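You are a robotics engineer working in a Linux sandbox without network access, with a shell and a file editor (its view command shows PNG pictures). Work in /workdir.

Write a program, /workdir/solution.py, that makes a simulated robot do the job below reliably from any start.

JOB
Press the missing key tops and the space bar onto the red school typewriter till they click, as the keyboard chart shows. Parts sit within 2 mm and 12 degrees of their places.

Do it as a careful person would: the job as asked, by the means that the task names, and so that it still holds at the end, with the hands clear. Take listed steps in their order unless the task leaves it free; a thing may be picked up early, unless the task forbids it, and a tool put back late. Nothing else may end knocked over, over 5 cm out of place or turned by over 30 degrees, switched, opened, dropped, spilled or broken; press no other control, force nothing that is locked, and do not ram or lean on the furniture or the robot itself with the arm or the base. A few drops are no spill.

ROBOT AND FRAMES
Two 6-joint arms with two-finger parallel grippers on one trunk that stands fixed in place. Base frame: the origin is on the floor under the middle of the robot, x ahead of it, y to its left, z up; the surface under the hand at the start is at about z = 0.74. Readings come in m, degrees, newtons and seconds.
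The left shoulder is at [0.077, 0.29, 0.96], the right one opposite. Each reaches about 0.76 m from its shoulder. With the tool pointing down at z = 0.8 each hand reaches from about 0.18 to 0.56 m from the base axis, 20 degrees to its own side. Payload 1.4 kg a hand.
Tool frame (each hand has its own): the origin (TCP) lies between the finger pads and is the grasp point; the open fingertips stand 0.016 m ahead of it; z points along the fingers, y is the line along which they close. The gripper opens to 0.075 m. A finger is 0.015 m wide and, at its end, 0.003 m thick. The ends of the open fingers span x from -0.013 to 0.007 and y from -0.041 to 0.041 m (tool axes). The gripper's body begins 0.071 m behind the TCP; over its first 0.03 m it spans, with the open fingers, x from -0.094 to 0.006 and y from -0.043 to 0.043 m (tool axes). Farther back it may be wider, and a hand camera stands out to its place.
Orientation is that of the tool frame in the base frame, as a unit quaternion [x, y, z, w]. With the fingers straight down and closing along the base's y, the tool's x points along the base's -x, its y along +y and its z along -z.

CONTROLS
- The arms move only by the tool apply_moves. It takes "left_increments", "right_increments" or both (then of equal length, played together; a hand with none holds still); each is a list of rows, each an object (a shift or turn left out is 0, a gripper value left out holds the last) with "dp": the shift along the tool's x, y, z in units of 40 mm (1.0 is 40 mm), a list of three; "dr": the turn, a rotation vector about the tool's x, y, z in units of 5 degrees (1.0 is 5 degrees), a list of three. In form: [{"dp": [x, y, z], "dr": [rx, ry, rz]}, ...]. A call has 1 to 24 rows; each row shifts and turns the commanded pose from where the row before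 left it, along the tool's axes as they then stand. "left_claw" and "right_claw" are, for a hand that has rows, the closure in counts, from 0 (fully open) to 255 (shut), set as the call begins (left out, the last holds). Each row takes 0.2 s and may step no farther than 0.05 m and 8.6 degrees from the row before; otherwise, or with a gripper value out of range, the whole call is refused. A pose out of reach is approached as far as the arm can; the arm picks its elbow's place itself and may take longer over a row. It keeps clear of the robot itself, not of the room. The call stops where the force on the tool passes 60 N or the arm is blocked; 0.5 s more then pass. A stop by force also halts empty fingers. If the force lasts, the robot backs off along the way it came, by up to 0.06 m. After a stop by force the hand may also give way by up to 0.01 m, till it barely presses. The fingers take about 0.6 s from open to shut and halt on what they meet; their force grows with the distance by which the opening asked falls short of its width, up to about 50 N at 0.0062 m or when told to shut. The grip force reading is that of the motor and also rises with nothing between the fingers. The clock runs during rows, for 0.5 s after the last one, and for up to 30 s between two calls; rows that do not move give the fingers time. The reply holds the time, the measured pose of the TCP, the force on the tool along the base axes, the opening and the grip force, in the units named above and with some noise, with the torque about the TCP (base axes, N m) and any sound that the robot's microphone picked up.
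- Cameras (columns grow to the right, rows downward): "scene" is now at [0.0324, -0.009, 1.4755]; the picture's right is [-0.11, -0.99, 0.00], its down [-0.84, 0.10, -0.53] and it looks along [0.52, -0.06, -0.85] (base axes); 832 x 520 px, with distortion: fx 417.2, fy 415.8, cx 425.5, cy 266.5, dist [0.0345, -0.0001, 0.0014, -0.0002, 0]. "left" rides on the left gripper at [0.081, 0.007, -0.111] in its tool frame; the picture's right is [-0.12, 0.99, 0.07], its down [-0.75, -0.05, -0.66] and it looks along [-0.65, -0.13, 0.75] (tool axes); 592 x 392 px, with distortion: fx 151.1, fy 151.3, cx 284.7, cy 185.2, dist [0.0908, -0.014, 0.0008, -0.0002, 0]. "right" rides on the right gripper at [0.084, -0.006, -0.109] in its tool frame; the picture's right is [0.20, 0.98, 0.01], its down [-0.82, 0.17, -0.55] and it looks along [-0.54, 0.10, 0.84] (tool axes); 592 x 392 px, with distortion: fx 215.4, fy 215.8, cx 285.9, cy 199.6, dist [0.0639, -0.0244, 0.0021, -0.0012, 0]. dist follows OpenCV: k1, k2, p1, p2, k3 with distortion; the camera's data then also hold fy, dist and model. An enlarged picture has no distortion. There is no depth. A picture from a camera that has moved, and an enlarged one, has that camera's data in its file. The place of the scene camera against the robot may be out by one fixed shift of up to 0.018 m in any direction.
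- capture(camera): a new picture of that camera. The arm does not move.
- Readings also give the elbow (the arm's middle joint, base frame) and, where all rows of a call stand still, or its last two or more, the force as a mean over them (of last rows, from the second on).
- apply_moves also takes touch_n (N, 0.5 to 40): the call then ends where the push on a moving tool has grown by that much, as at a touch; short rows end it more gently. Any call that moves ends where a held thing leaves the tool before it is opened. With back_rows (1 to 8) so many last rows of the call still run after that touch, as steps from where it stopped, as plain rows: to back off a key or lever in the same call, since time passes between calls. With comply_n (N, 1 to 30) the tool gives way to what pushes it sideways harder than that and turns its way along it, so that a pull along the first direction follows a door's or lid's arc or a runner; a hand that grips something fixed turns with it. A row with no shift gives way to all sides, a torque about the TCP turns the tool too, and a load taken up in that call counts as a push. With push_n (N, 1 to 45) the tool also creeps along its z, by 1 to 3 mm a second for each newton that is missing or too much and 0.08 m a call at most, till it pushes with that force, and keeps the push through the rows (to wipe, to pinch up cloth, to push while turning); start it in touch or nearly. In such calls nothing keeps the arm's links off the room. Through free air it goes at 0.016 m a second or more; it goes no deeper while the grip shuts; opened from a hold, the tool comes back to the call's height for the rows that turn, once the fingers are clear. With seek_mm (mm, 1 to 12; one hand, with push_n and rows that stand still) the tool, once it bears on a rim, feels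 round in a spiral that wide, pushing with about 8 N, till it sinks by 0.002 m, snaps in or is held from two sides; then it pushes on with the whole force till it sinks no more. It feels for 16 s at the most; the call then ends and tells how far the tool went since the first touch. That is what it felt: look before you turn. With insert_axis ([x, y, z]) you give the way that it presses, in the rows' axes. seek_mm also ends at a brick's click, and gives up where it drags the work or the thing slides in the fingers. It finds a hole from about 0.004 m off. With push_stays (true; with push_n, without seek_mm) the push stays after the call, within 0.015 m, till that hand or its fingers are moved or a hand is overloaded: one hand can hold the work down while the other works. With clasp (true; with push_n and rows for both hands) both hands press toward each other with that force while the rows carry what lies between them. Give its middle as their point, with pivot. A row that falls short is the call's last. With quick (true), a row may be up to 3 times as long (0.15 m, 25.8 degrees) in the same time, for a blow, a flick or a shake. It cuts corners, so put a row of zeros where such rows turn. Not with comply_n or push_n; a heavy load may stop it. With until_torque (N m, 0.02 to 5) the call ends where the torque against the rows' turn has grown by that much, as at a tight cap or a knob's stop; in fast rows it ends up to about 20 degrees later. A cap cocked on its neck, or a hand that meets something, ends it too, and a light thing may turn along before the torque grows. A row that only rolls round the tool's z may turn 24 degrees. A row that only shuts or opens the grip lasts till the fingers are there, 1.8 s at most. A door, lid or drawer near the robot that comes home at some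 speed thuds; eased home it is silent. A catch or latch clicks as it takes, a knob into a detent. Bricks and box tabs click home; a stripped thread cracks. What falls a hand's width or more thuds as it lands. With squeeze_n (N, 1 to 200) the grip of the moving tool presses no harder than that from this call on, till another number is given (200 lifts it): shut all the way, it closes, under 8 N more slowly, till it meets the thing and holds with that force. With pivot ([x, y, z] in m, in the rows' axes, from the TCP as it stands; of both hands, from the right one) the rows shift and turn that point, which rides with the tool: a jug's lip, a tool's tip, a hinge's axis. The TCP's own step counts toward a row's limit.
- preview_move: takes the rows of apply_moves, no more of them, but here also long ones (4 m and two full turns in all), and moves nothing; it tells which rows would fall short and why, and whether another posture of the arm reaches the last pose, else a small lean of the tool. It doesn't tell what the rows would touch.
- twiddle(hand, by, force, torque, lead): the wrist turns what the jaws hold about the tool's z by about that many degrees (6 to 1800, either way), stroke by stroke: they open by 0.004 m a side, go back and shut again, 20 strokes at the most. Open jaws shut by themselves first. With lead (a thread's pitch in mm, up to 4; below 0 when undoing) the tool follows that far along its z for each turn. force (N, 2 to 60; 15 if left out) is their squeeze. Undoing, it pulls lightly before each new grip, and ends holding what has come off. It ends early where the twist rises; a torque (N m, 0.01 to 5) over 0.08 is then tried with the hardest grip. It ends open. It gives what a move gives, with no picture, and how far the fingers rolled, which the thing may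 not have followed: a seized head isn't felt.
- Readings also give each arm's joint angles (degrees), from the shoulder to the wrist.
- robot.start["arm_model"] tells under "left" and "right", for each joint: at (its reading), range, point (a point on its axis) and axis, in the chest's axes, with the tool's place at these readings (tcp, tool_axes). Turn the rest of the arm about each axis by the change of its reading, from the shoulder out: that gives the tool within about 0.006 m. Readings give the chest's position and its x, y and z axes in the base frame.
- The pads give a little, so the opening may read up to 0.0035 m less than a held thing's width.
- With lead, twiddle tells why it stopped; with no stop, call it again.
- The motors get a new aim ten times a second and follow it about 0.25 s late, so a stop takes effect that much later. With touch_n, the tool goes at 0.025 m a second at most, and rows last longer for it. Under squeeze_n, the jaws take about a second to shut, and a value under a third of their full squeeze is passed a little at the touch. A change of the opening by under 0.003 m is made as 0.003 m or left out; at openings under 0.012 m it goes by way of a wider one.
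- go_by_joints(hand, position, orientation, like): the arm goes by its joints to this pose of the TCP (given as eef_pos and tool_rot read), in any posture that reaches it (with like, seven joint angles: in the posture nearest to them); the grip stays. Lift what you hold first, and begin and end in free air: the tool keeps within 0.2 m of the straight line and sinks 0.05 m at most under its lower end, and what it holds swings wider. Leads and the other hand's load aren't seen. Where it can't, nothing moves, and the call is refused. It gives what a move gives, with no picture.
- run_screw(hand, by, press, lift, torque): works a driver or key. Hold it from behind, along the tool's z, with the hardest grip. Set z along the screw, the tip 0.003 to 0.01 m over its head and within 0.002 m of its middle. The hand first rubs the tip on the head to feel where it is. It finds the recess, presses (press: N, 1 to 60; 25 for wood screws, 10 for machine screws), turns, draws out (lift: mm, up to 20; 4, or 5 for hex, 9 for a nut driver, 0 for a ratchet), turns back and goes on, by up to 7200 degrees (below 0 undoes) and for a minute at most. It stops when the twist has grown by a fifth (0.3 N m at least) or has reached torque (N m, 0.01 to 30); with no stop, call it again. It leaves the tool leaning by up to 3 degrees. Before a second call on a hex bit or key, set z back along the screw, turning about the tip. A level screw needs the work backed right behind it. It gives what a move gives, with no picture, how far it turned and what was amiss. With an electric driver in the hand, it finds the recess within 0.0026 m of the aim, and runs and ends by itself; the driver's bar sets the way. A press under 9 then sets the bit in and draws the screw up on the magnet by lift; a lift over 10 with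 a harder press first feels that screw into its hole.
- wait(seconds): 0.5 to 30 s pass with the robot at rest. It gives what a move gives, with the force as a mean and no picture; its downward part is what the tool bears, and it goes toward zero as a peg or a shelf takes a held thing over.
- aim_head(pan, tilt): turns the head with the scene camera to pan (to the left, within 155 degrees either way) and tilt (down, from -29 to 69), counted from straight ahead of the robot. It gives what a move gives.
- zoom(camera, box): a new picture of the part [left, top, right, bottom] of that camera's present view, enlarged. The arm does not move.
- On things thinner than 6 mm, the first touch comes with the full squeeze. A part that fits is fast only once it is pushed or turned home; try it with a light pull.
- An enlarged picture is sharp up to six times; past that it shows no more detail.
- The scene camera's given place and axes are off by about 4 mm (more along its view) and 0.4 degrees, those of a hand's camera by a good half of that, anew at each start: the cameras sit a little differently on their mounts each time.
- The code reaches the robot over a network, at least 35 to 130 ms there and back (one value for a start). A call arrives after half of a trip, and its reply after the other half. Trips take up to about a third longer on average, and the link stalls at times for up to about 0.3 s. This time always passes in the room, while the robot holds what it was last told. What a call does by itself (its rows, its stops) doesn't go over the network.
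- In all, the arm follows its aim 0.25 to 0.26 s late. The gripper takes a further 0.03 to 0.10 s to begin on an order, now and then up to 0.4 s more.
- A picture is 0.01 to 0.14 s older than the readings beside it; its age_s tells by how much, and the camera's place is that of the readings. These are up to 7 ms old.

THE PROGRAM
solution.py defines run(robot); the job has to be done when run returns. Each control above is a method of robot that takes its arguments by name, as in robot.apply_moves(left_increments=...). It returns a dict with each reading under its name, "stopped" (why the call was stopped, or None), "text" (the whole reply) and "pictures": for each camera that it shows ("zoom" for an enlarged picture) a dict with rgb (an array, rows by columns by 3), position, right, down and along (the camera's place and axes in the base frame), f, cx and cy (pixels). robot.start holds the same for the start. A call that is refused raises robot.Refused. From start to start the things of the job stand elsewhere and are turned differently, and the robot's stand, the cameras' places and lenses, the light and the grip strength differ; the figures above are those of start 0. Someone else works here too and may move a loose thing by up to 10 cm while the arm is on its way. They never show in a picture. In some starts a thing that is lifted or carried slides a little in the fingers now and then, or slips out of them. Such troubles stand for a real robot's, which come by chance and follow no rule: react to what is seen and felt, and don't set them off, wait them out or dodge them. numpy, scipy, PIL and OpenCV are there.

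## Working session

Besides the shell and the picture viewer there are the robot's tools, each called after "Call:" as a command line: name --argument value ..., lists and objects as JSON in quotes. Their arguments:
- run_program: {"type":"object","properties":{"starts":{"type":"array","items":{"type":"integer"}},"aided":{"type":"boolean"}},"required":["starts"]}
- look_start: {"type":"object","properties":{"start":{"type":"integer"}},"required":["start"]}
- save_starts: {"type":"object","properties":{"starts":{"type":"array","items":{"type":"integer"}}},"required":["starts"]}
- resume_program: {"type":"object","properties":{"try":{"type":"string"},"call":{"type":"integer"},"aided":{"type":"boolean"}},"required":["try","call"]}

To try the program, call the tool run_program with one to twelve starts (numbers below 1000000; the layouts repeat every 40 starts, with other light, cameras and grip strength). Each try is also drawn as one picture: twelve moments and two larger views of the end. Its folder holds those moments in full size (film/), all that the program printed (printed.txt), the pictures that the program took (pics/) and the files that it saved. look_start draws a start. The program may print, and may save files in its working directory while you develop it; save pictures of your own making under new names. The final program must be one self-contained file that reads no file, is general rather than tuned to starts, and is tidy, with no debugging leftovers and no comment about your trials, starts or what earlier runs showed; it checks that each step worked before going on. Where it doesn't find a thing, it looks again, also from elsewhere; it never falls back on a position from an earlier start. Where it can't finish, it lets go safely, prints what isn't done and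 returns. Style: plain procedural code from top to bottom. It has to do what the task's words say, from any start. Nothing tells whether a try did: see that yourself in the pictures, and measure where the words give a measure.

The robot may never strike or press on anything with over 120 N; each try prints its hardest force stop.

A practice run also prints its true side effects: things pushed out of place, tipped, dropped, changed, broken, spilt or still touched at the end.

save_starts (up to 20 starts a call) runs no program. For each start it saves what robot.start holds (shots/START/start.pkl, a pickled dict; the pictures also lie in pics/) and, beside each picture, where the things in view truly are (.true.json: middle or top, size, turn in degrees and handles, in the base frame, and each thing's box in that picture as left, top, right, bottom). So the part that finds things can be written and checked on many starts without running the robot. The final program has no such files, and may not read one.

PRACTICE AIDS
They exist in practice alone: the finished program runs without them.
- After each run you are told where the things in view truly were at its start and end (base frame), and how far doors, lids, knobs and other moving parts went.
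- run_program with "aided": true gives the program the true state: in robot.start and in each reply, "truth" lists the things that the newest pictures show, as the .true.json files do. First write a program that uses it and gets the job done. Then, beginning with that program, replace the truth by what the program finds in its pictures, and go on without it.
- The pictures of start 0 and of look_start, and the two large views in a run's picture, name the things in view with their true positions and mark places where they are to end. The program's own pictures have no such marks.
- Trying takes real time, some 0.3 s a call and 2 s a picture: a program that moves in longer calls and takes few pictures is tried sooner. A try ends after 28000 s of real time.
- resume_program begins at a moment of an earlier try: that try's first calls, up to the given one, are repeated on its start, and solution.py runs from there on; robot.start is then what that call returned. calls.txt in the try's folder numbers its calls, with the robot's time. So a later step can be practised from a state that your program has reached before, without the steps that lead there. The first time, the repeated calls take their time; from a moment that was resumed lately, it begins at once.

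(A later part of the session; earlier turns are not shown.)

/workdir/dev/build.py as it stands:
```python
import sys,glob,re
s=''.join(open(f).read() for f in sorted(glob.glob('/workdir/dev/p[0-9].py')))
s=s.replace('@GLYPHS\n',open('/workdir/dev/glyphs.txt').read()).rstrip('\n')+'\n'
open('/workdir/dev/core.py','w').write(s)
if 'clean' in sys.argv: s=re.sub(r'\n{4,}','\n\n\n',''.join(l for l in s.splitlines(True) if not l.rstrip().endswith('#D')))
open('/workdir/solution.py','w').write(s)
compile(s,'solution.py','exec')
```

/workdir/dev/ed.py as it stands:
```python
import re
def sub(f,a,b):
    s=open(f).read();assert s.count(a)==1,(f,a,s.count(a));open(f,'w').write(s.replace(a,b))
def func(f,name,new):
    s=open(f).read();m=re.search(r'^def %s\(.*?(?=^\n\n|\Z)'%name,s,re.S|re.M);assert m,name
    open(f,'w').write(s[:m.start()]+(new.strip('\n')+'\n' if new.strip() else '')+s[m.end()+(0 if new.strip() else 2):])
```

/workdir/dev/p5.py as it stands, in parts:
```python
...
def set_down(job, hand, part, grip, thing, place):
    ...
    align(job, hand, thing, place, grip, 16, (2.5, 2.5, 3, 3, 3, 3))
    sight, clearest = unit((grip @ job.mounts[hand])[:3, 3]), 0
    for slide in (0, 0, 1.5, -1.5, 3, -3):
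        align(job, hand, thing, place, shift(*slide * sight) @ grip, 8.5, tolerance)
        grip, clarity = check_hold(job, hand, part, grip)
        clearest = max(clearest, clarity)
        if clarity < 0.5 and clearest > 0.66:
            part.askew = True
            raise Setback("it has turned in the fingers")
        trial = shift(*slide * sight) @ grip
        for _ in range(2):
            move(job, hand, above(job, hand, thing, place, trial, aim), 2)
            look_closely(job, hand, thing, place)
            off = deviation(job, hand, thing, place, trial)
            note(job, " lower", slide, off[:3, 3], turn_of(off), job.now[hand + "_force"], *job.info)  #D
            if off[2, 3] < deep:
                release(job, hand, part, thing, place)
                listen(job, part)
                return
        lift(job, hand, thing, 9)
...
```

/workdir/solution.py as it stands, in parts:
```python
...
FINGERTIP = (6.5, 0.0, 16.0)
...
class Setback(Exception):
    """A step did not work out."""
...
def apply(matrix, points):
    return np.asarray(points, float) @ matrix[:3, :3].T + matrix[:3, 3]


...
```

View /workdir/tmp/a.png

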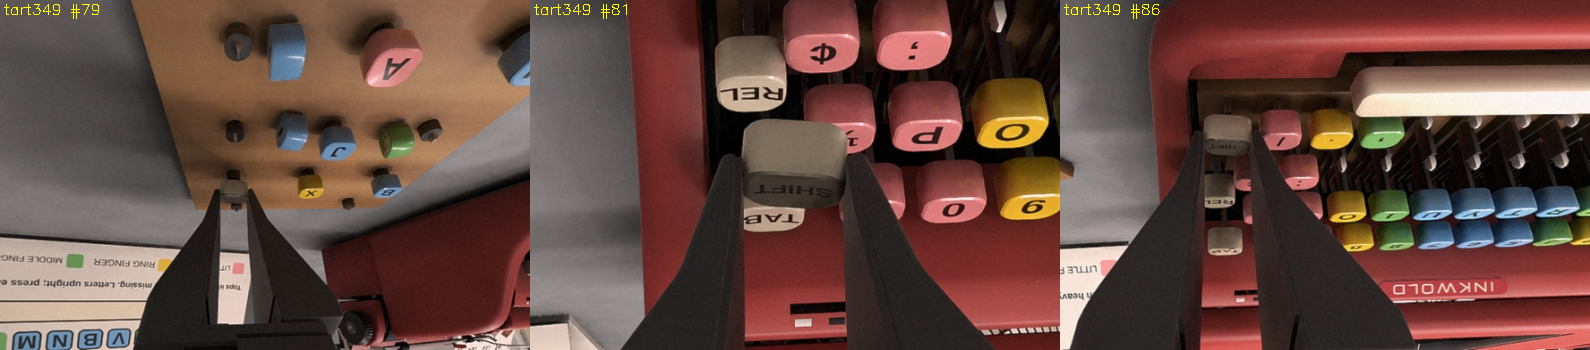

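```bash
cd /workdir/dev; grep -E '^\s*"(H|N|X|Z|S|I)":' -A1 glyphs.txt | cut -c1-130; cat p1.py | sed -n 1,110p
```

```text
    "H": "-31,36 -31,-36 -16,-36 -17,-5 14,-5 15,-5 16,-36 30,-36 31,36 16,36 15,7 -16,7 -16,8 -16,36",
    "I": "-7,36 -8,-36 7,-36 8,36",
    "J": "21,36 -8,36 -8,24 6,23 6,-17 4,-22 -2,-26 -10,-23 -14,-14 -28,-16 -25,-26 -17,-34 -8,-36 8,-35 14,-31 "
--
    "N": "-31,36 -31,-36 -18,-36 -18,20 13,-36 31,-36 31,36 18,36 18,-19 -13,36",
    "O": "-12,35 -24,29 -32,19 -36,1 -33,-17 -24,-29 -13,-35 5,-36 15,-34 25,-28 33,-17 36,-1 34,13 27,26 17,33 "
--
    "S": "11,35 -13,34 -20,30 -26,23 -26,11 -20,1 9,-7 18,-13 14,-25 -1,-27 -12,-25 -18,-16 -30,-17 -28,-23 "
         "-19,-32 -4,-35 12,-34 22,-30 28,-22 29,-11 23,-1 -8,7 -15,13 -14,22 -4,27 9,25 16,17 27,19 24,27",
--
    "X": "-32,37 -10,0 -33,-36 -18,-36 0,-9 17,-36 33,-36 9,0 32,36 15,35 2,11 -2,10 -16,35",
    "Y": "-33,38 -32,35 -7,-10 -7,-38 8,-37 7,-36 8,-10 34,38 18,36 0,2 -17,36",
    "Z": "-26,36 -26,24 9,24 -29,-25 -29,-36 30,-36 30,-24 -11,-24 27,25 27,36",
    "2": "-12,35 -23,23 -24,16 -11,15 -7,25 3,27 10,20 11,11 7,4 -23,-22 -26,-35 -4,-35 25,-36 26,-31 22,-25 "
# ---------------------------------------------------------------- measuring in pictures

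def chroma(rgb):
    rgb = np.float32(rgb)
    return rgb @ np.float32([[1, 0.5], [-1, 0.5], [0, -1]]) / (rgb.sum(axis=-1, keepdims=True) + 30)


def colour_of(name):
    return next((colour for legends, colour in COLOURS.items() if name in legends), IVORY)


def make_view(picture, eye):
    """Prepare a picture taken from the camera pose eye. White glare does not show in its colour layer."""
    rgb = picture["rgb"].astype(np.float32)
    red, green, blue = cv2.split(rgb)
    lens = np.array([[picture["f"], 0, picture["cx"]], [0, picture["f"], picture["cy"]], [0, 0, 1]])
    colour = cv2.max(cv2.max(red, green), blue) - 0.9 * cv2.min(cv2.min(red, green), blue)
    return SimpleNamespace(eye=eye[:3, 3], matrix=lens @ inv(eye)[:3], focal=picture["f"], rgb=rgb,
                           grey=green, colour=colour, warmth=(red - blue) / (red + blue + 10))


def inside(view, pixels):
    rows, columns = view.grey.shape
    return ((pixels > 0) & (pixels < [columns - 1, rows - 1])).all(axis=-1)


def rectify(layer, matrix, columns, rows, step):
    """Resample the plane z = 0 of a frame, so many steps to either side of its origin."""
    grid = np.array([[step, 0, -columns * step], [0, step, -rows * step], [0, 0, 1]])
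    return cv2.warpPerspective(layer, matrix[:, [0, 1, 3]] @ grid, (2 * columns + 1, 2 * rows + 1),
                               flags=cv2.INTER_LINEAR | cv2.WARP_INVERSE_MAP, borderMode=cv2.BORDER_REPLICATE)


@lru_cache(maxsize=None)
def template(letters, field, step, size=1.0):
    """Draw letters, given as (glyph, x), dark on a light field."""
    fine = 7
    shape = 2 * np.round(np.array(field) / step).astype(int) + 1
    sheet = np.full(shape[::-1] * fine, 255, np.uint8)
    for glyph, x in letters:
        rings = [np.array([corner.split(",") for corner in ring.split()], float) for ring in GLYPHS[glyph].split("|")]
        rings = [(ring * size / 10 + [x, 0]) * fine / step + (shape * fine - 1) / 2 for ring in rings]
        cv2.fillPoly(sheet, [np.round(ring).astype(np.int32) for ring in rings], 0)
    sheet = cv2.resize(sheet.astype(np.float32), None, fx=1 / fine, fy=1 / fine, interpolation=cv2.INTER_AREA)
    return cv2.GaussianBlur(sheet, (0, 0), 0.6)


def match_glyph(view, pose, glyph, radius):
    """Seek a glyph near its expected pose. Returns the correlation and its offset in its own plane."""
    step = 0.5 if radius > 5 else 0.25
    field = GLYPH_FIELDS.get(glyph, (4.6, 4.6))
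    matrix, spare = view.matrix @ pose, int(radius / step)
    best = 0.0, np.zeros(3)
    if matrix[2, 3] < 20:
        return best
    around = project(matrix, np.dstack([*np.mgrid[-4:5, -4:5][::-1] * step, np.zeros((9, 9))]))
    blur = np.exp(-((around - around[4, 4]) ** 2).sum(axis=2) / 1.3)
    wanted = cv2.filter2D(template(((glyph, 0),), field, step), -1, blur / blur.sum(), borderType=cv2.BORDER_REPLICATE)
    for layer in (view.grey, view.colour):
        patch = rectify(layer, matrix, wanted.shape[1] // 2 + spare, wanted.shape[0] // 2 + spare, step)
        scores = cv2.matchTemplate(patch - patch.mean(), wanted, cv2.TM_CCOEFF_NORMED)
        _, score, _, (x, y) = cv2.minMaxLoc(scores)
        if score > best[0] + 0.03 and 0 < x < 2 * spare and 0 < y < 2 * spare:
            fractions = [(a - c) / min(2 * (a - 2 * b + c), -1e-9)
                         for a, b, c in (scores[y, x - 1:x + 2], scores[y - 1:y + 2, x])]
            offset = np.append((np.array([x, y]) + fractions - spare) * step, 0)
            corners = offset + [(u * field[0], v * field[1], 0) for u, v in product((-1, 1), repeat=2)]
            if inside(view, project(matrix, corners)).all():
                best = score, offset
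    return best


def glyph_clues(view, pose, marks, radius):
    """A clue is a point of a model, the pixel where it shows, and the directions in which that counts."""
    clues = []
    for glyph, place in marks:
        score, offset = match_glyph(view, pose @ place, glyph, radius)
        if score > 0.72:
            clues.append((place[:3, 3], project(view.matrix @ pose @ place, offset), np.eye(2)))
    return clues


def outline_clues(view, pose, corners, layer, contrast, radius, spacing):
    """Clues along the silhouette of a convex body, which is brighter in the layer than what is round it."""
    matrix = view.matrix @ pose
    pixels = project(matrix, corners)
    hull = cv2.convexHull(pixels.astype(np.float32), returnPoints=False).ravel()
    smooth = cv2.GaussianBlur(layer, (0, 0), 1.2)
    clues = []
    for a, b in zip(hull, np.roll(hull, -1)):
        count = int(round(norm(corners[b] - corners[a]) / spacing))
        if count == 0 or min(apply(matrix, corners[[a, b]])[:, 2]) < 5:
            continue
        along = unit(pixels[b] - pixels[a])
        outward = np.array([along[1], -along[0]])
        for share in (np.arange(count) + 0.5) / count:
            point = corners[a] + share * (corners[b] - corners[a])
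            span = int(min(radius * view.focal / apply(matrix, point)[2], 60)) + 3
            probe = project(matrix, point) + np.outer(np.arange(-span, span + 1), outward)
            probe = probe[inside(view, probe)]
            if len(probe) < span + 4:
                continue
            band = (probe + np.outer([-2, 0, 2], along)[:, None]).astype(np.float32)
            profile = cv2.remap(smooth, band, None, cv2.INTER_LINEAR, borderMode=cv2.BORDER_REPLICATE).mean(axis=0)
            fall = profile[:-4] - profile[4:]
            k = int(fall.argmax())
            if fall[k] > contrast and 0 < k < len(fall) - 1:
                fraction = (fall[k - 1] - fall[k + 1]) / min(2 * (fall[k - 1] - 2 * fall[k] + fall[k + 1]), -1e-9)
                clues.append((point, probe[k + 2] + fraction * outward, 0.5 * np.outer(outward, outward)))
    return clues
```

```bash
cd /workdir/dev; python3 - <<'EOF'
from ed import *
sub('p5.py','''            raise Setback("it has turned in the fingers")
''','''            raise Setback("it has turned in the fingers")
        if part.name == "SHIFT" and thing is job.keyboard and apply(grip, FINGERTIP)[2] < -6.8:
            raise Setback("it sits so high in the fingers that they would wedge beside it")
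''')
EOF
cd ..; python3 dev/build.py; python3 -c "import ast;ast.parse(open('solution.py').read())"; du -sh runs; df -h /workdir | tail -1
```

```text
2.5G	runs
/dev/vda        252G  4.1G   78G   6% /
```

Call:
run_program --starts '[385,386,388,391,395,396,397,398,399,363,376,389]' --aided true

```text
start 385: the program ran to its end; ended at 887 s after 826 calls; force stops 0; side effects: none; picture: runs/052_start385/film.png
truly, at the start (base frame, m): red school typewriter middle [0.591, -0.09, 0.81], turned -113.0 degrees; space bar middle [0.46, -0.391, 0.76], turned 82.0 degrees; letter a key top middle [0.344, -0.375, 0.759], turned -98.0 degrees; letter s key top middle [0.509, 0.23, 0.759], turned -77.0 degrees; letter d key top middle [0.443, 0.169, 0.759], turned -77.0 degrees; letter f key top middle [0.377, -0.425, 0.759], turned -98.0 degrees; letter g key top middle [0.491, 0.134, 0.759], turned -77.0 degrees; letter h key top middle [0.338, -0.419, 0.759], turned -98.0 degrees; letter j key top middle [0.383, -0.381, 0.759], turned -98.0 degrees; letter k key top middle [0.529, 0.143, 0.759], turned -77.0 degrees; letter l key top middle [0.471, 0.221, 0.759], turned -77.0 degrees; letter z key top middle [0.453, 0.126, 0.759], turned -77.0 degrees; letter x key top middle [0.421, -0.386, 0.759], turned -98.0 degrees; letter c key top middle [0.389, -0.336, 0.759], turned -98.0 degrees; letter v key top middle [0.433, 0.212, 0.759], turned -77.0 degrees; letter b key top middle [0.427, -0.342, 0.759], turned -98.0 degrees
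truly, at the end (base frame, m): red school typewriter middle [0.591, -0.093, 0.81], turned -112.0 degrees; space bar middle [0.479, -0.062, 0.772], turned 68.0 degrees; letter a key top middle [0.542, 0.0, 0.783], turned -113.0 degrees; letter s key top middle [0.536, -0.016, 0.783], turned -113.0 degrees; letter d key top middle [0.53, -0.032, 0.783], turned -113.0 degrees; letter f key top middle [0.523, -0.047, 0.783], turned -112.0 degrees; letter g key top middle [0.517, -0.063, 0.783], turned -114.0 degrees; letter h key top middle [0.51, -0.079, 0.783], turned -112.0 degrees; letter j key top middle [0.504, -0.094, 0.783], turned -114.0 degrees; letter k key top middle [0.498, -0.11, 0.783], turned -113.0 degrees; letter l key top middle [0.491, -0.126, 0.783], turned -113.0 degrees; letter z key top middle [0.524, 0.001, 0.775], turned -113.0 degrees; letter x key top middle [0.518, -0.015, 0.775], turned -113.0 degrees; letter c key top middle [0.511, -0.031, 0.775], turned -112.0 degrees; letter v key top middle [0.505, -0.047, 0.775], turned -113.0 degrees; letter b key top middle [0.498, -0.063, 0.775], turned -111.0 degrees

start 386: the program ran to its end; ended at 1029 s after 932 calls; force stops 0; side effects: none; picture: runs/052_start386/film.png
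truly, at the start (base frame, m): red school typewriter middle [0.5, 0.054, 0.816], turned -77.0 degrees; space bar middle [0.514, -0.227, 0.762], turned -75.0 degrees; letter a key top middle [0.395, -0.26, 0.762], turned -75.0 degrees; letter s key top middle [0.433, 0.351, 0.762], turned -102.0 degrees; letter d key top middle [0.343, 0.322, 0.762], turned -102.0 degrees; letter f key top middle [0.447, -0.294, 0.762], turned -75.0 degrees; letter g key top middle [0.373, 0.267, 0.762], turned -102.0 degrees; letter h key top middle [0.407, -0.305, 0.762], turned -75.0 degrees; letter j key top middle [0.435, -0.249, 0.762], turned -75.0 degrees; letter k key top middle [0.413, 0.259, 0.762], turned -102.0 degrees; letter l key top middle [0.393, 0.36, 0.762], turned -102.0 degrees; letter z key top middle [0.333, 0.276, 0.762], turned -102.0 degrees; letter x key top middle [0.474, -0.238, 0.762], turned -75.0 degrees; letter c key top middle [0.422, -0.203, 0.762], turned -75.0 degrees; letter v key top middle [0.352, 0.368, 0.762], turned -102.0 degrees; letter b key top middle [0.462, -0.193, 0.762], turned -75.0 degrees
truly, at the end (base frame, m): red school typewriter middle [0.5, 0.054, 0.816], turned -77.0 degrees; space bar middle [0.385, 0.01, 0.776], turned -77.0 degrees; letter a key top middle [0.401, 0.103, 0.787], turned -77.0 degrees; letter s key top middle [0.406, 0.086, 0.787], turned -77.0 degrees; letter d key top middle [0.41, 0.068, 0.787], turned -77.0 degrees; letter f key top middle [0.414, 0.051, 0.787], turned -78.0 degrees; letter g key top middle [0.418, 0.033, 0.787], turned -76.0 degrees; letter h key top middle [0.422, 0.016, 0.787], turned -77.0 degrees; letter j key top middle [0.427, -0.002, 0.787], turned -77.0 degrees; letter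 k key top middle [0.431, -0.019, 0.787], turned -77.0 degrees; letter l key top middle [0.435, -0.036, 0.787], turned -77.0 degrees; letter z key top middle [0.385, 0.093, 0.778], turned -77.0 degrees; letter x key top middle [0.389, 0.075, 0.778], turned -77.0 degrees; letter c key top middle [0.394, 0.057, 0.778], turned -77.0 degrees; letter v key top middle [0.398, 0.04, 0.778], turned -76.0 degrees; letter b key top middle [0.402, 0.022, 0.778], turned -77.0 degrees

start 388: the program ran to its end; ended at 1186 s after 1147 calls; force stops 0; side effects: none; picture: runs/052_start388/film.png
truly, at the start (base frame, m): red school typewriter middle [0.643, -0.062, 0.818], turned -87.0 degrees; space bar middle [0.591, -0.375, 0.768], turned 81.0 degrees; letter a key top middle [0.476, -0.356, 0.767], turned -99.0 degrees; letter s key top middle [0.531, 0.259, 0.767], turned -85.0 degrees; letter d key top middle [0.458, 0.208, 0.767], turned -85.0 degrees; letter f key top middle [0.507, -0.406, 0.767], turned -99.0 degrees; letter g key top middle [0.5, 0.167, 0.767], turned -85.0 degrees; letter h key top middle [0.469, -0.4, 0.767], turned -99.0 degrees; letter j key top middle [0.514, -0.363, 0.767], turned -99.0 degrees; letter k key top middle [0.539, 0.171, 0.767], turned -85.0 degrees; letter l key top middle [0.493, 0.256, 0.767], turned -85.0 degrees; letter z key top middle [0.462, 0.164, 0.767], turned -85.0 degrees; letter x key top middle [0.553, -0.369, 0.767], turned -99.0 degrees; letter c key top middle [0.522, -0.319, 0.767], turned -99.0 degrees; letter v key top middle [0.454, 0.252, 0.767], turned -85.0 degrees; letter b key top middle [0.56, -0.325, 0.767], turned -99.0 degrees
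truly, at the end (base frame, m): red school typewriter middle [0.546, -0.052, 0.818], turned -93.0 degrees; space bar middle [0.431, -0.061, 0.78], turned -93.0 degrees; letter a key top middle [0.471, 0.018, 0.791], turned -93.0 degrees; letter s key top middle [0.47, 0.001, 0.791], turned -93.0 degrees; letter d key top middle [0.469, -0.015, 0.791], turned -93.0 degrees; letter f key top middle [0.468, -0.032, 0.791], turned -93.0 degrees; letter g key top middle [0.467, -0.049, 0.791], turned -93.0 degrees; letter h key top middle [0.467, -0.066, 0.791], turned -93.0 degrees; letter j key top middle [0.466, -0.083, 0.791], turned -93.0 degrees; letter k key top middle [0.465, -0.1, 0.791], turned -92.0 degrees; letter l key top middle [0.464, -0.117, 0.791], turned -93.0 degrees; letter x key top middle [0.452, -0.004, 0.783], turned -93.0 degrees; letter c key top middle [0.451, -0.021, 0.783], turned -93.0 degrees; letter v key top middle [0.451, -0.038, 0.783], turned -93.0 degrees; letter b key top middle [0.45, -0.055, 0.783], turned -92.0 degrees; letter n key top middle [0.449, -0.072, 0.783], turned -93.0 degrees

start 391: the program ran to its end; ended at 840 s after 747 calls; force stops 0; side effects: none; picture: runs/052_start391/film.png
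truly, at the start (base frame, m): red school typewriter middle [0.537, -0.017, 0.814], turned -92.0 degrees; space bar middle [0.438, -0.298, 0.764], turned 104.0 degrees; letter a key top middle [0.325, -0.326, 0.763], turned -76.0 degrees; letter s key top middle [0.464, 0.336, 0.763], turned -77.0 degrees; letter d key top middle [0.398, 0.275, 0.763], turned -77.0 degrees; letter f key top middle [0.373, -0.36, 0.763], turned -76.0 degrees; letter g key top middle [0.446, 0.241, 0.763], turned -77.0 degrees; letter h key top middle [0.335, -0.369, 0.763], turned -76.0 degrees; letter j key top middle [0.362, -0.316, 0.763], turned -76.0 degrees; letter k key top middle [0.484, 0.25, 0.763], turned -77.0 degrees; letter l key top middle [0.426, 0.328, 0.763], turned -77.0 degrees; letter z key top middle [0.408, 0.232, 0.763], turned -77.0 degrees; letter x key top middle [0.4, -0.307, 0.763], turned -76.0 degrees; letter c key top middle [0.352, -0.273, 0.763], turned -76.0 degrees; letter v key top middle [0.388, 0.319, 0.763], turned -77.0 degrees; letter b key top middle [0.39, -0.264, 0.763], turned -76.0 degrees
truly, at the end (base frame, m): red school typewriter middle [0.537, -0.017, 0.814], turned -92.0 degrees; space bar middle [0.422, -0.028, 0.776], turned -92.0 degrees; letter a key top middle [0.46, 0.052, 0.787], turned -93.0 degrees; letter s key top middle [0.46, 0.036, 0.787], turned -92.0 degrees; letter d key top middle [0.459, 0.019, 0.787], turned -92.0 degrees; letter f key top middle [0.459, 0.002, 0.787], turned -92.0 degrees; letter g key top middle [0.458, -0.015, 0.787], turned -92.0 degrees; letter h key top middle [0.458, -0.032, 0.787], turned -92.0 degrees; letter j key top middle [0.457, -0.049, 0.787], turned -91.0 degrees; letter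 k key top middle [0.456, -0.066, 0.787], turned -92.0 degrees; letter l key top middle [0.456, -0.083, 0.787], turned -92.0 degrees; letter z key top middle [0.443, 0.047, 0.779], turned -91.0 degrees; letter x key top middle [0.442, 0.03, 0.779], turned -92.0 degrees; letter c key top middle [0.442, 0.013, 0.779], turned -92.0 degrees; letter v key top middle [0.441, -0.004, 0.779], turned -92.0 degrees; letter b key top middle [0.44, -0.022, 0.779], turned -92.0 degrees

start 395: the program ran to its end; ended at 826 s after 773 calls; force stops 0; side effects: none; picture: runs/052_start395/film.png
truly, at the start (base frame, m): red school typewriter middle [0.51, 0.009, 0.815], turned -84.0 degrees; space bar middle [0.421, -0.326, 0.764], turned 88.0 degrees; letter a key top middle [0.302, -0.321, 0.763], turned -92.0 degrees; letter s key top middle [0.429, 0.321, 0.763], turned -87.0 degrees; letter d key top middle [0.352, 0.272, 0.763], turned -87.0 degrees; letter f key top middle [0.34, -0.368, 0.763], turned -92.0 degrees; letter g key top middle [0.394, 0.228, 0.763], turned -87.0 degrees; letter h key top middle [0.301, -0.366, 0.763], turned -92.0 degrees; letter j key top middle [0.342, -0.323, 0.763], turned -92.0 degrees; letter k key top middle [0.433, 0.23, 0.763], turned -87.0 degrees; letter l key top middle [0.39, 0.319, 0.763], turned -87.0 degrees; letter z key top middle [0.354, 0.226, 0.763], turned -87.0 degrees; letter x key top middle [0.382, -0.324, 0.763], turned -92.0 degrees; letter c key top middle [0.344, -0.277, 0.763], turned -92.0 degrees; letter v key top middle [0.35, 0.317, 0.763], turned -87.0 degrees; letter b key top middle [0.384, -0.279, 0.763], turned -92.0 degrees
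truly, at the end (base frame, m): red school typewriter middle [0.51, 0.009, 0.815], turned -84.0 degrees; space bar middle [0.395, -0.019, 0.777], turned 96.0 degrees; letter a key top middle [0.422, 0.068, 0.788], turned -85.0 degrees; letter s key top middle [0.424, 0.051, 0.788], turned -84.0 degrees; letter d key top middle [0.426, 0.034, 0.788], turned -84.0 degrees; letter f key top middle [0.428, 0.016, 0.788], turned -84.0 degrees; letter g key top middle [0.429, -0.001, 0.788], turned -81.0 degrees; letter h key top middle [0.431, -0.018, 0.788], turned -83.0 degrees; letter j key top middle [0.433, -0.035, 0.788], turned -84.0 degrees; letter k key top middle [0.435, -0.052, 0.788], turned -84.0 degrees; letter l key top middle [0.437, -0.069, 0.788], turned -83.0 degrees; letter z key top middle [0.405, 0.06, 0.779], turned -84.0 degrees; letter x key top middle [0.407, 0.043, 0.779], turned -84.0 degrees; letter c key top middle [0.409, 0.025, 0.779], turned -84.0 degrees; letter v key top middle [0.411, 0.008, 0.779], turned -83.0 degrees; letter b key top middle [0.413, -0.01, 0.779], turned -84.0 degrees

start 396: the program ran to its end; ended at 958 s after 947 calls; force stops 0; side effects: none; picture: runs/052_start396/film.png
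truly, at the start (base frame, m): red school typewriter middle [0.485, -0.061, 0.806], turned -104.0 degrees; space bar middle [0.404, -0.337, 0.755], turned -94.0 degrees; letter a key top middle [0.287, -0.328, 0.755], turned -94.0 degrees; letter s key top middle [0.458, 0.288, 0.755], turned -92.0 degrees; letter d key top middle [0.379, 0.246, 0.755], turned -92.0 degrees; letter f key top middle [0.323, -0.376, 0.755], turned -94.0 degrees; letter g key top middle [0.417, 0.201, 0.755], turned -92.0 degrees; letter h key top middle [0.284, -0.373, 0.755], turned -94.0 degrees; letter j key top middle [0.326, -0.331, 0.755], turned -94.0 degrees; letter k key top middle [0.456, 0.199, 0.755], turned -92.0 degrees; letter l key top middle [0.419, 0.29, 0.755], turned -92.0 degrees; letter z key top middle [0.378, 0.202, 0.755], turned -92.0 degrees; letter x key top middle [0.365, -0.334, 0.755], turned -94.0 degrees; letter c key top middle [0.329, -0.287, 0.755], turned -94.0 degrees; letter v key top middle [0.38, 0.291, 0.755], turned -92.0 degrees; letter b key top middle [0.368, -0.29, 0.755], turned -94.0 degrees
truly, at the end (base frame, m): red school typewriter middle [0.486, -0.06, 0.806], turned -105.0 degrees; space bar middle [0.371, -0.045, 0.768], turned -105.0 degrees; letter a key top middle [0.426, 0.025, 0.779], turned -105.0 degrees; letter s key top middle [0.422, 0.008, 0.779], turned -105.0 degrees; letter d key top middle [0.417, -0.008, 0.779], turned -105.0 degrees; letter f key top middle [0.413, -0.025, 0.779], turned -104.0 degrees; letter g key top middle [0.409, -0.041, 0.779], turned -105.0 degrees; letter h key top middle [0.405, -0.057, 0.779], turned -104.0 degrees; letter j key top middle [0.4, -0.074, 0.779], turned -105.0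 degrees; letter k key top middle [0.396, -0.09, 0.779], turned -106.0 degrees; letter l key top middle [0.392, -0.107, 0.779], turned -105.0 degrees; letter z key top middle [0.408, 0.023, 0.771], turned -105.0 degrees; letter x key top middle [0.403, 0.007, 0.771], turned -105.0 degrees; letter c key top middle [0.399, -0.01, 0.771], turned -105.0 degrees; letter v key top middle [0.395, -0.027, 0.771], turned -105.0 degrees; letter b key top middle [0.39, -0.043, 0.771], turned -106.0 degrees

start 397: the program ran to its end; ended at 1255 s after 1120 calls; force stops 0; side effects: none; picture: runs/052_start397/film.png
truly, at the start (base frame, m): red school typewriter middle [0.653, -0.027, 0.809], turned 179.0 degrees; space bar middle [0.495, -0.315, 0.756], turned 88.0 degrees; letter a key top middle [0.373, -0.31, 0.755], turned -92.0 degrees; letter s key top middle [0.502, 0.298, 0.755], turned -107.0 degrees; letter d key top middle [0.411, 0.277, 0.755], turned -107.0 degrees; letter f key top middle [0.412, -0.358, 0.755], turned -92.0 degrees; letter g key top middle [0.436, 0.221, 0.755], turned -107.0 degrees; letter h key top middle [0.371, -0.356, 0.755], turned -92.0 degrees; letter j key top middle [0.414, -0.312, 0.755], turned -92.0 degrees; letter k key top middle [0.474, 0.209, 0.755], turned -107.0 degrees; letter l key top middle [0.463, 0.31, 0.755], turned -107.0 degrees; letter z key top middle [0.397, 0.233, 0.755], turned -107.0 degrees; letter x key top middle [0.454, -0.313, 0.755], turned -92.0 degrees; letter c key top middle [0.415, -0.265, 0.755], turned -92.0 degrees; letter v key top middle [0.424, 0.322, 0.755], turned -107.0 degrees; letter b key top middle [0.456, -0.267, 0.755], turned -92.0 degrees
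truly, at the end (base frame, m): red school typewriter middle [0.563, -0.056, 0.809], turned -116.0 degrees; space bar middle [0.448, -0.018, 0.769], turned 64.0 degrees; letter a key top middle [0.518, 0.043, 0.781], turned -117.0 degrees; letter s key top middle [0.51, 0.027, 0.781], turned -116.0 degrees; letter d key top middle [0.503, 0.011, 0.781], turned -116.0 degrees; letter f key top middle [0.495, -0.005, 0.781], turned -116.0 degrees; letter g key top middle [0.488, -0.021, 0.781], turned -116.0 degrees; letter h key top middle [0.48, -0.037, 0.781], turned -116.0 degrees; letter j key top middle [0.472, -0.053, 0.781], turned -116.0 degrees; letter k key top middle [0.465, -0.069, 0.781], turned -116.0 degrees; letter l key top middle [0.457, -0.085, 0.781], turned -116.0 degrees; letter z key top middle [0.499, 0.045, 0.772], turned -115.0 degrees; letter x key top middle [0.491, 0.029, 0.772], turned -116.0 degrees; letter c key top middle [0.484, 0.013, 0.772], turned -116.0 degrees; letter v key top middle [0.476, -0.003, 0.772], turned -116.0 degrees; letter b key top middle [0.468, -0.02, 0.772], turned -116.0 degrees

start 398: the program ran to its end; ended at 854 s after 825 calls; force stops 0; side effects: none; picture: runs/052_start398/film.png
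truly, at the start (base frame, m): red school typewriter middle [0.527, -0.05, 0.821], turned -100.0 degrees; space bar middle [0.447, -0.311, 0.769], turned -83.0 degrees; letter a key top middle [0.329, -0.325, 0.769], turned -83.0 degrees; letter s key top middle [0.45, 0.256, 0.769], turned -104.0 degrees; letter d key top middle [0.362, 0.231, 0.769], turned -104.0 degrees; letter f key top middle [0.374, -0.366, 0.769], turned -83.0 degrees; letter g key top middle [0.389, 0.177, 0.769], turned -104.0 degrees; letter h key top middle [0.334, -0.37, 0.769], turned -83.0 degrees; letter j key top middle [0.368, -0.32, 0.769], turned -83.0 degrees; letter k key top middle [0.428, 0.168, 0.769], turned -104.0 degrees; letter l key top middle [0.411, 0.265, 0.769], turned -104.0 degrees; letter z key top middle [0.351, 0.187, 0.769], turned -104.0 degrees; letter x key top middle [0.408, -0.316, 0.769], turned -83.0 degrees; letter c key top middle [0.363, -0.275, 0.769], turned -83.0 degrees; letter v key top middle [0.373, 0.275, 0.769], turned -104.0 degrees; letter b key top middle [0.402, -0.27, 0.769], turned -83.0 degrees
truly, at the end (base frame, m): red school typewriter middle [0.527, -0.05, 0.821], turned -100.0 degrees; space bar middle [0.409, -0.045, 0.782], turned -100.0 degrees; letter a key top middle [0.459, 0.031, 0.793], turned -102.0 degrees; letter s key top middle [0.456, 0.014, 0.793], turned -101.0 degrees; letter d key top middle [0.453, -0.003, 0.793], turned -102.0 degrees; letter f key top middle [0.45, -0.02, 0.793], turned -100.0 degrees; letter g key top middle [0.447, -0.037, 0.793], turned -99.0 degrees; letter h key top middle [0.444, -0.054, 0.793], turned -100.0 degrees; letter j key top middle [0.441, -0.071, 0.793], turned -101.0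 degrees; letter k key top middle [0.438, -0.088, 0.793], turned -100.0 degrees; letter l key top middle [0.435, -0.105, 0.793], turned -100.0 degrees; letter z key top middle [0.441, 0.028, 0.785], turned -100.0 degrees; letter x key top middle [0.438, 0.011, 0.785], turned -100.0 degrees; letter c key top middle [0.435, -0.006, 0.785], turned -100.0 degrees; letter v key top middle [0.432, -0.024, 0.785], turned -99.0 degrees; letter b key top middle [0.429, -0.041, 0.785], turned -100.0 degrees

start 399: the program ran to its end; ended at 866 s after 806 calls; force stops 0; side effects: none; picture: runs/052_start399/film.png
truly, at the start (base frame, m): red school typewriter middle [0.553, 0.008, 0.813], turned -79.0 degrees; space bar middle [0.583, -0.283, 0.762], turned 78.0 degrees; letter a key top middle [0.468, -0.258, 0.762], turned -102.0 degrees; letter s key top middle [0.561, 0.357, 0.762], turned -88.0 degrees; letter d key top middle [0.483, 0.309, 0.762], turned -88.0 degrees; letter f key top middle [0.497, -0.311, 0.762], turned -102.0 degrees; letter g key top middle [0.524, 0.266, 0.762], turned -88.0 degrees; letter h key top middle [0.458, -0.302, 0.762], turned -102.0 degrees; letter j key top middle [0.506, -0.267, 0.762], turned -102.0 degrees; letter k key top middle [0.564, 0.267, 0.762], turned -88.0 degrees; letter l key top middle [0.521, 0.356, 0.762], turned -88.0 degrees; letter z key top middle [0.485, 0.264, 0.762], turned -88.0 degrees; letter x key top middle [0.545, -0.275, 0.762], turned -102.0 degrees; letter c key top middle [0.516, -0.223, 0.762], turned -102.0 degrees; letter v key top middle [0.482, 0.354, 0.762], turned -88.0 degrees; letter b key top middle [0.554, -0.231, 0.762], turned -102.0 degrees
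truly, at the end (base frame, m): red school typewriter middle [0.553, 0.008, 0.813], turned -79.0 degrees; space bar middle [0.442, -0.028, 0.775], turned 101.0 degrees; letter a key top middle [0.461, 0.06, 0.786], turned -82.0 degrees; letter s key top middle [0.464, 0.043, 0.786], turned -79.0 degrees; letter d key top middle [0.468, 0.026, 0.786], turned -79.0 degrees; letter f key top middle [0.471, 0.009, 0.786], turned -79.0 degrees; letter g key top middle [0.474, -0.008, 0.786], turned -79.0 degrees; letter h key top middle [0.478, -0.024, 0.786], turned -79.0 degrees; letter j key top middle [0.481, -0.041, 0.786], turned -79.0 degrees; letter k key top middle [0.484, -0.058, 0.786], turned -79.0 degrees; letter l key top middle [0.487, -0.075, 0.786], turned -79.0 degrees; letter z key top middle [0.445, 0.051, 0.778], turned -79.0 degrees; letter x key top middle [0.448, 0.033, 0.778], turned -80.0 degrees; letter c key top middle [0.452, 0.016, 0.778], turned -80.0 degrees; letter v key top middle [0.455, -0.001, 0.778], turned -79.0 degrees; letter b key top middle [0.458, -0.018, 0.778], turned -79.0 degrees

start 363: the program ran to its end; ended at 1077 s after 1059 calls; force stops 0; side effects: none; picture: runs/052_start363/film.png
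truly, at the start (base frame, m): red school typewriter middle [0.583, 0.052, 0.805], turned 175.0 degrees; space bar middle [0.459, -0.236, 0.753], turned 100.0 degrees; letter a key top middle [0.34, -0.256, 0.752], turned -80.0 degrees; letter s key top middle [0.417, 0.406, 0.752], turned -93.0 degrees; letter d key top middle [0.334, 0.365, 0.752], turned -93.0 degrees; letter f key top middle [0.387, -0.294, 0.752], turned -80.0 degrees; letter g key top middle [0.372, 0.317, 0.752], turned -93.0 degrees; letter h key top middle [0.348, -0.301, 0.752], turned -80.0 degrees; letter j key top middle [0.38, -0.249, 0.752], turned -80.0 degrees; letter k key top middle [0.412, 0.315, 0.752], turned -93.0 degrees; letter l key top middle [0.377, 0.408, 0.752], turned -93.0 degrees; letter z key top middle [0.332, 0.319, 0.752], turned -93.0 degrees; letter x key top middle [0.419, -0.242, 0.752], turned -80.0 degrees; letter c key top middle [0.372, -0.204, 0.752], turned -80.0 degrees; letter v key top middle [0.337, 0.411, 0.752], turned -93.0 degrees; letter b key top middle [0.412, -0.197, 0.752], turned -80.0 degrees
truly, at the end (base frame, m): red school typewriter middle [0.447, 0.033, 0.805], turned -89.0 degrees; space bar middle [0.329, 0.015, 0.766], turned 91.0 degrees; letter a key top middle [0.363, 0.1, 0.777], turned -88.0 degrees; letter s key top middle [0.364, 0.082, 0.777], turned -89.0 degrees; letter d key top middle [0.364, 0.065, 0.777], turned -89.0 degrees; letter f key top middle [0.365, 0.047, 0.777], turned -88.0 degrees; letter g key top middle [0.365, 0.03, 0.777], turned -89.0 degrees; letter h key top middle [0.366, 0.012, 0.777], turned -89.0 degrees; letter j key top middle [0.366, -0.005, 0.777], turned -88.0 degrees; letter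 k key top middle [0.367, -0.022, 0.777], turned -89.0 degrees; letter l key top middle [0.367, -0.04, 0.777], turned -88.0 degrees; letter z key top middle [0.346, 0.093, 0.769], turned -89.0 degrees; letter x key top middle [0.346, 0.075, 0.769], turned -88.0 degrees; letter c key top middle [0.347, 0.058, 0.769], turned -88.0 degrees; letter v key top middle [0.347, 0.04, 0.769], turned -89.0 degrees; letter b key top middle [0.347, 0.022, 0.769], turned -87.0 degrees

start 376: the program ran to its end; ended at 1186 s after 1079 calls; force stops 0; side effects: none; picture: runs/052_start376/film.png
truly, at the start (base frame, m): red school typewriter middle [0.69, 0.064, 0.814], turned -180.0 degrees; space bar middle [0.581, -0.265, 0.76], turned -94.0 degrees; letter a key top middle [0.458, -0.256, 0.76], turned -94.0 degrees; letter s key top middle [0.526, 0.385, 0.76], turned -100.0 degrees; letter d key top middle [0.437, 0.353, 0.76], turned -100.0 degrees; letter f key top middle [0.496, -0.305, 0.76], turned -94.0 degrees; letter g key top middle [0.469, 0.299, 0.76], turned -100.0 degrees; letter h key top middle [0.455, -0.302, 0.76], turned -94.0 degrees; letter j key top middle [0.499, -0.259, 0.76], turned -94.0 degrees; letter k key top middle [0.51, 0.292, 0.76], turned -100.0 degrees; letter l key top middle [0.486, 0.392, 0.76], turned -100.0 degrees; letter z key top middle [0.429, 0.307, 0.76], turned -100.0 degrees; letter x key top middle [0.54, -0.262, 0.76], turned -94.0 degrees; letter c key top middle [0.503, -0.212, 0.76], turned -94.0 degrees; letter v key top middle [0.445, 0.399, 0.76], turned -100.0 degrees; letter b key top middle [0.544, -0.215, 0.76], turned -94.0 degrees
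truly, at the end (base frame, m): red school typewriter middle [0.554, 0.041, 0.814], turned -101.0 degrees; space bar middle [0.432, 0.049, 0.773], turned -101.0 degrees; letter a key top middle [0.486, 0.127, 0.785], turned -101.0 degrees; letter s key top middle [0.482, 0.109, 0.785], turned -101.0 degrees; letter d key top middle [0.479, 0.092, 0.785], turned -101.0 degrees; letter f key top middle [0.475, 0.074, 0.785], turned -101.0 degrees; letter g key top middle [0.472, 0.056, 0.785], turned -101.0 degrees; letter h key top middle [0.469, 0.039, 0.785], turned -102.0 degrees; letter j key top middle [0.465, 0.021, 0.785], turned -101.0 degrees; letter k key top middle [0.462, 0.004, 0.785], turned -101.0 degrees; letter l key top middle [0.458, -0.014, 0.785], turned -102.0 degrees; letter z key top middle [0.467, 0.124, 0.776], turned -101.0 degrees; letter x key top middle [0.463, 0.106, 0.776], turned -101.0 degrees; letter c key top middle [0.459, 0.088, 0.776], turned -101.0 degrees; letter v key top middle [0.456, 0.071, 0.776], turned -101.0 degrees; letter b key top middle [0.452, 0.053, 0.776], turned -102.0 degrees

start 389: the program ran to its end; ended at 1418 s after 1373 calls; force stops 1, the hardest at 60 N; side effects: none; picture: runs/052_start389/film.png
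truly, at the start (base frame, m): red school typewriter middle [0.654, -0.085, 0.802], turned -96.0 degrees; space bar middle [0.549, -0.341, 0.752], turned 105.0 degrees; letter a key top middle [0.436, -0.372, 0.751], turned -75.0 degrees; letter s key top middle [0.606, 0.192, 0.751], turned -104.0 degrees; letter d key top middle [0.519, 0.168, 0.751], turned -104.0 degrees; letter f key top middle [0.485, -0.405, 0.751], turned -75.0 degrees; letter g key top middle [0.546, 0.115, 0.751], turned -104.0 degrees; letter h key top middle [0.448, -0.415, 0.751], turned -75.0 degrees; letter j key top middle [0.473, -0.362, 0.751], turned -75.0 degrees; letter k key top middle [0.584, 0.105, 0.751], turned -104.0 degrees; letter l key top middle [0.568, 0.201, 0.751], turned -104.0 degrees; letter z key top middle [0.509, 0.124, 0.751], turned -104.0 degrees; letter x key top middle [0.511, -0.352, 0.751], turned -75.0 degrees; letter c key top middle [0.462, -0.319, 0.751], turned -75.0 degrees; letter v key top middle [0.53, 0.211, 0.751], turned -104.0 degrees; letter b key top middle [0.499, -0.309, 0.751], turned -75.0 degrees
truly, at the end (base frame, m): red school typewriter middle [0.6, -0.09, 0.802], turned -93.0 degrees; space bar middle [0.484, -0.099, 0.764], turned -93.0 degrees; letter a key top middle [0.523, -0.019, 0.775], turned -95.0 degrees; letter s key top middle [0.523, -0.036, 0.775], turned -93.0 degrees; letter d key top middle [0.522, -0.053, 0.775], turned -94.0 degrees; letter f key top middle [0.521, -0.07, 0.775], turned -93.0 degrees; letter g key top middle [0.52, -0.087, 0.775], turned -94.0 degrees; letter h key top middle [0.519, -0.104, 0.775], turned -93.0 degrees; letter j key top middle [0.519, -0.121, 0.775], turned -93.0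 degrees; letter k key top middle [0.518, -0.138, 0.775], turned -93.0 degrees; letter l key top middle [0.517, -0.155, 0.775], turned -93.0 degrees; letter z key top middle [0.506, -0.024, 0.767], turned -91.0 degrees; letter x key top middle [0.505, -0.042, 0.767], turned -95.0 degrees; letter c key top middle [0.504, -0.059, 0.767], turned -93.0 degrees; letter v key top middle [0.503, -0.076, 0.767], turned -93.0 degrees; letter b key top middle [0.502, -0.093, 0.767], turned -93.0 degrees
```

```bash
cd /workdir; python3 dev/sm.py '052_*' | cut -c1-200; grep -n -E "STROKES|slid|RACK|SETBACK|limit" runs/052_start389/log.txt | cut -c1-170 | head -30; ls runs/052_start389 runs/052_start389/film
```

```text
== 052_start363 0.9671 drags 4 sp' SH M N B V C X Z SH L K J H G F D S A' | 20x4 8x15
== 052_start376 0.9693 drags 5 sp' SH M N B V C X Z SH L K J H G F D S A' | 20x6 8x13
  107.5 STROKES [612.    #61-73  it could not be slid within reach
== 052_start385 0.9233 drags 0 sp' SH M N B V C X Z SH L K J H G F D S A' | -x2 40x1 8x16
  585.4 PART J r q0 l28 #254-269 0:5.4 0:5.3 0:2.6  i0.96/0.13
== 052_start386 0.9937 drags 0 sp' SH M N B V C X Z SH L K J H G F D S S A' | 20x15 30x1 40x1 45x1 8x1
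  835.0 PART S l q0 l28 #334-341  it slipped from the fingers i0.98/-0.02
  857.6 FETCH S [399.6   #343-374 0.55 0.58 1.12 
  952.6 PART A r q90 l25 #394-413 0:4.8 0:3.9 0:3.3 0:2.6  i0.95/-0.1
== 052_start388 0.9514 drags 3 A A sp' SH SH M N B V C X Z SH L K' J H G F D S A' | -x1 30x1 8x17
  234.0 PART SHIFT r q0 l28 #92-130 0:3.4 0:3.3 0:3.3 0:3.4 1.5:3.2 1.5:2.6  it sits so high in the fingers that they would wedge beside it it sits so high in the fingers that they would wedge beside 
  308.2 FETCH SHIFT [ 50 #135-166 0.62 0.62 1.07 
== 052_start389 0.9234 drags 2 sp' SH SH M N B V C X Z SH L L K K J H G F D S A | 20x17 40x1 8x1
  232.2 PRESS SHIFT r q0 l24 #92-94  it is no longer in its place i0.41/-0.61 i0.0/0.0 i0.47/1.85
  239.2 FETCH SHIFT [ 49 #103-117 0.3 0.25 it fell and could not be picked up
  266.0 FETCH SHIFT [ 49 #126-140 0.34 0.51 it fell and could not be picked up
  298.2 FETCH SHIFT [449 #149-162 0.48 0.52 it fell and could not be picked up
  330.1 FETCH SHIFT [457 #171-184 0.5 0.52 it fell and could not be picked up
  363.9 FETCH SHIFT [456 #192-205 0.5 0.51 it fell and could not be picked up
  394.5 FETCH SHIFT [457 #213-253 0.49 0.52 1.05 1.08 
  475.9 PART SHIFT r q0 l28 #254-276 0:5.8 0:5.7 0:2.8  i0.97/-0.17
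== 052_start391 0.9463 drags 0 sp' SH M' N B V C X Z SH L K J H G F D S A | -x1 40x1 8x17
== 052_start395 0.9334 drags 0 sp' SH M' N B V C X Z SH L K J H' G F D S A' | 20x1 40x1 8x17
  316.4 PART X r q0 l28 #135-152 0:6.5 0:6.1 0:1.8  i0.97/0.03
== 052_start396 0.9600 drags 0 sp' SH M' N B V C X Z SH SH L K J H' G F D S A' | 30x1 8x18
  410.6 PART SHIFT l q0 l28 #188-195  it slipped from the fingers i0.94/0.04
  430.5 FETCH SHIFT [404 #197-218 0.39 0.36 it fell and could not be picked up
  461.8 FETCH SHIFT [422 #220-266 0.53 0.6 0.99 1.05 
== 052_start397 0.9718 drags 5 sp' SH M N B V C X Z SH L K J H G F D S A' | 20x2 8x17
== 052_start398 0.9694 drags 0 sp' SH M N B V C X Z SH L K J H G F D S A' | 8x19
== 052_start399 0.9130 drags 0 sp' SH M N B V C X Z SH L K J H G F D S A' | -x1 20x5 8x13
  796.9 PART A r q90 l35 #338-362 0:4.7 0:4.8 0:4.0 0:3.7 1.5:2.4  i0.61/0.23 i0.7/0.29
45:  48.5 STROKES [655.4  -83.02 744.26] -93.27 [('right', 4, 0)] 106.1 19.76
60:  98.3  slid [578.69 -72.54 743.64] -92.09 #48 (24, 24, 0, 0, 0.09) [-1.8, 4.6, 1.2] ([0.578, -0.082, 0.802], -96.0)
61:  98.3 STROKES [578.69 -72.54 743.64] -92.09 [('right', 2, 2)] 100.21 29.99
76: 145.4  slid [600.83 -82.14 743.09] -89.19 #59 (24, 24, 0, 0, 0.09) [-5.9, 1.8, -1.2] ([0.599, -0.091, 0.802], -93.0)
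77: 145.4 STROKES [600.83 -82.14 743.09] -89.19 [] 67.36 32.89
128: 237.0 SETBACK it is no longer in its place
134: 263.9 SETBACK it fell and could not be picked up
141: 294.4   ! {'stopped': 'stopped in row 1 (right hand): the force on the tool passed its limit at 60 N (the readings are from after the stop); '}
143: 296.1 SETBACK it fell and could not be picked up
153: 327.9 SETBACK it fell and could not be picked up
163: 361.7 SETBACK it fell and could not be picked up
173: 392.4 SETBACK it fell and could not be picked up
runs/052_start389:
calls.txt
dump.pkl
film
film.png
log.txt
pics
printed.txt
solution.py

runs/052_start389/film:
00_0s.png
01_46s.png
02_89s.png
03_154s.png
04_237s.png
05_330s.png
06_504s.png
07_654s.png
08_806s.png
09_995s.png
10_1163s.png
11_1418s.png
```

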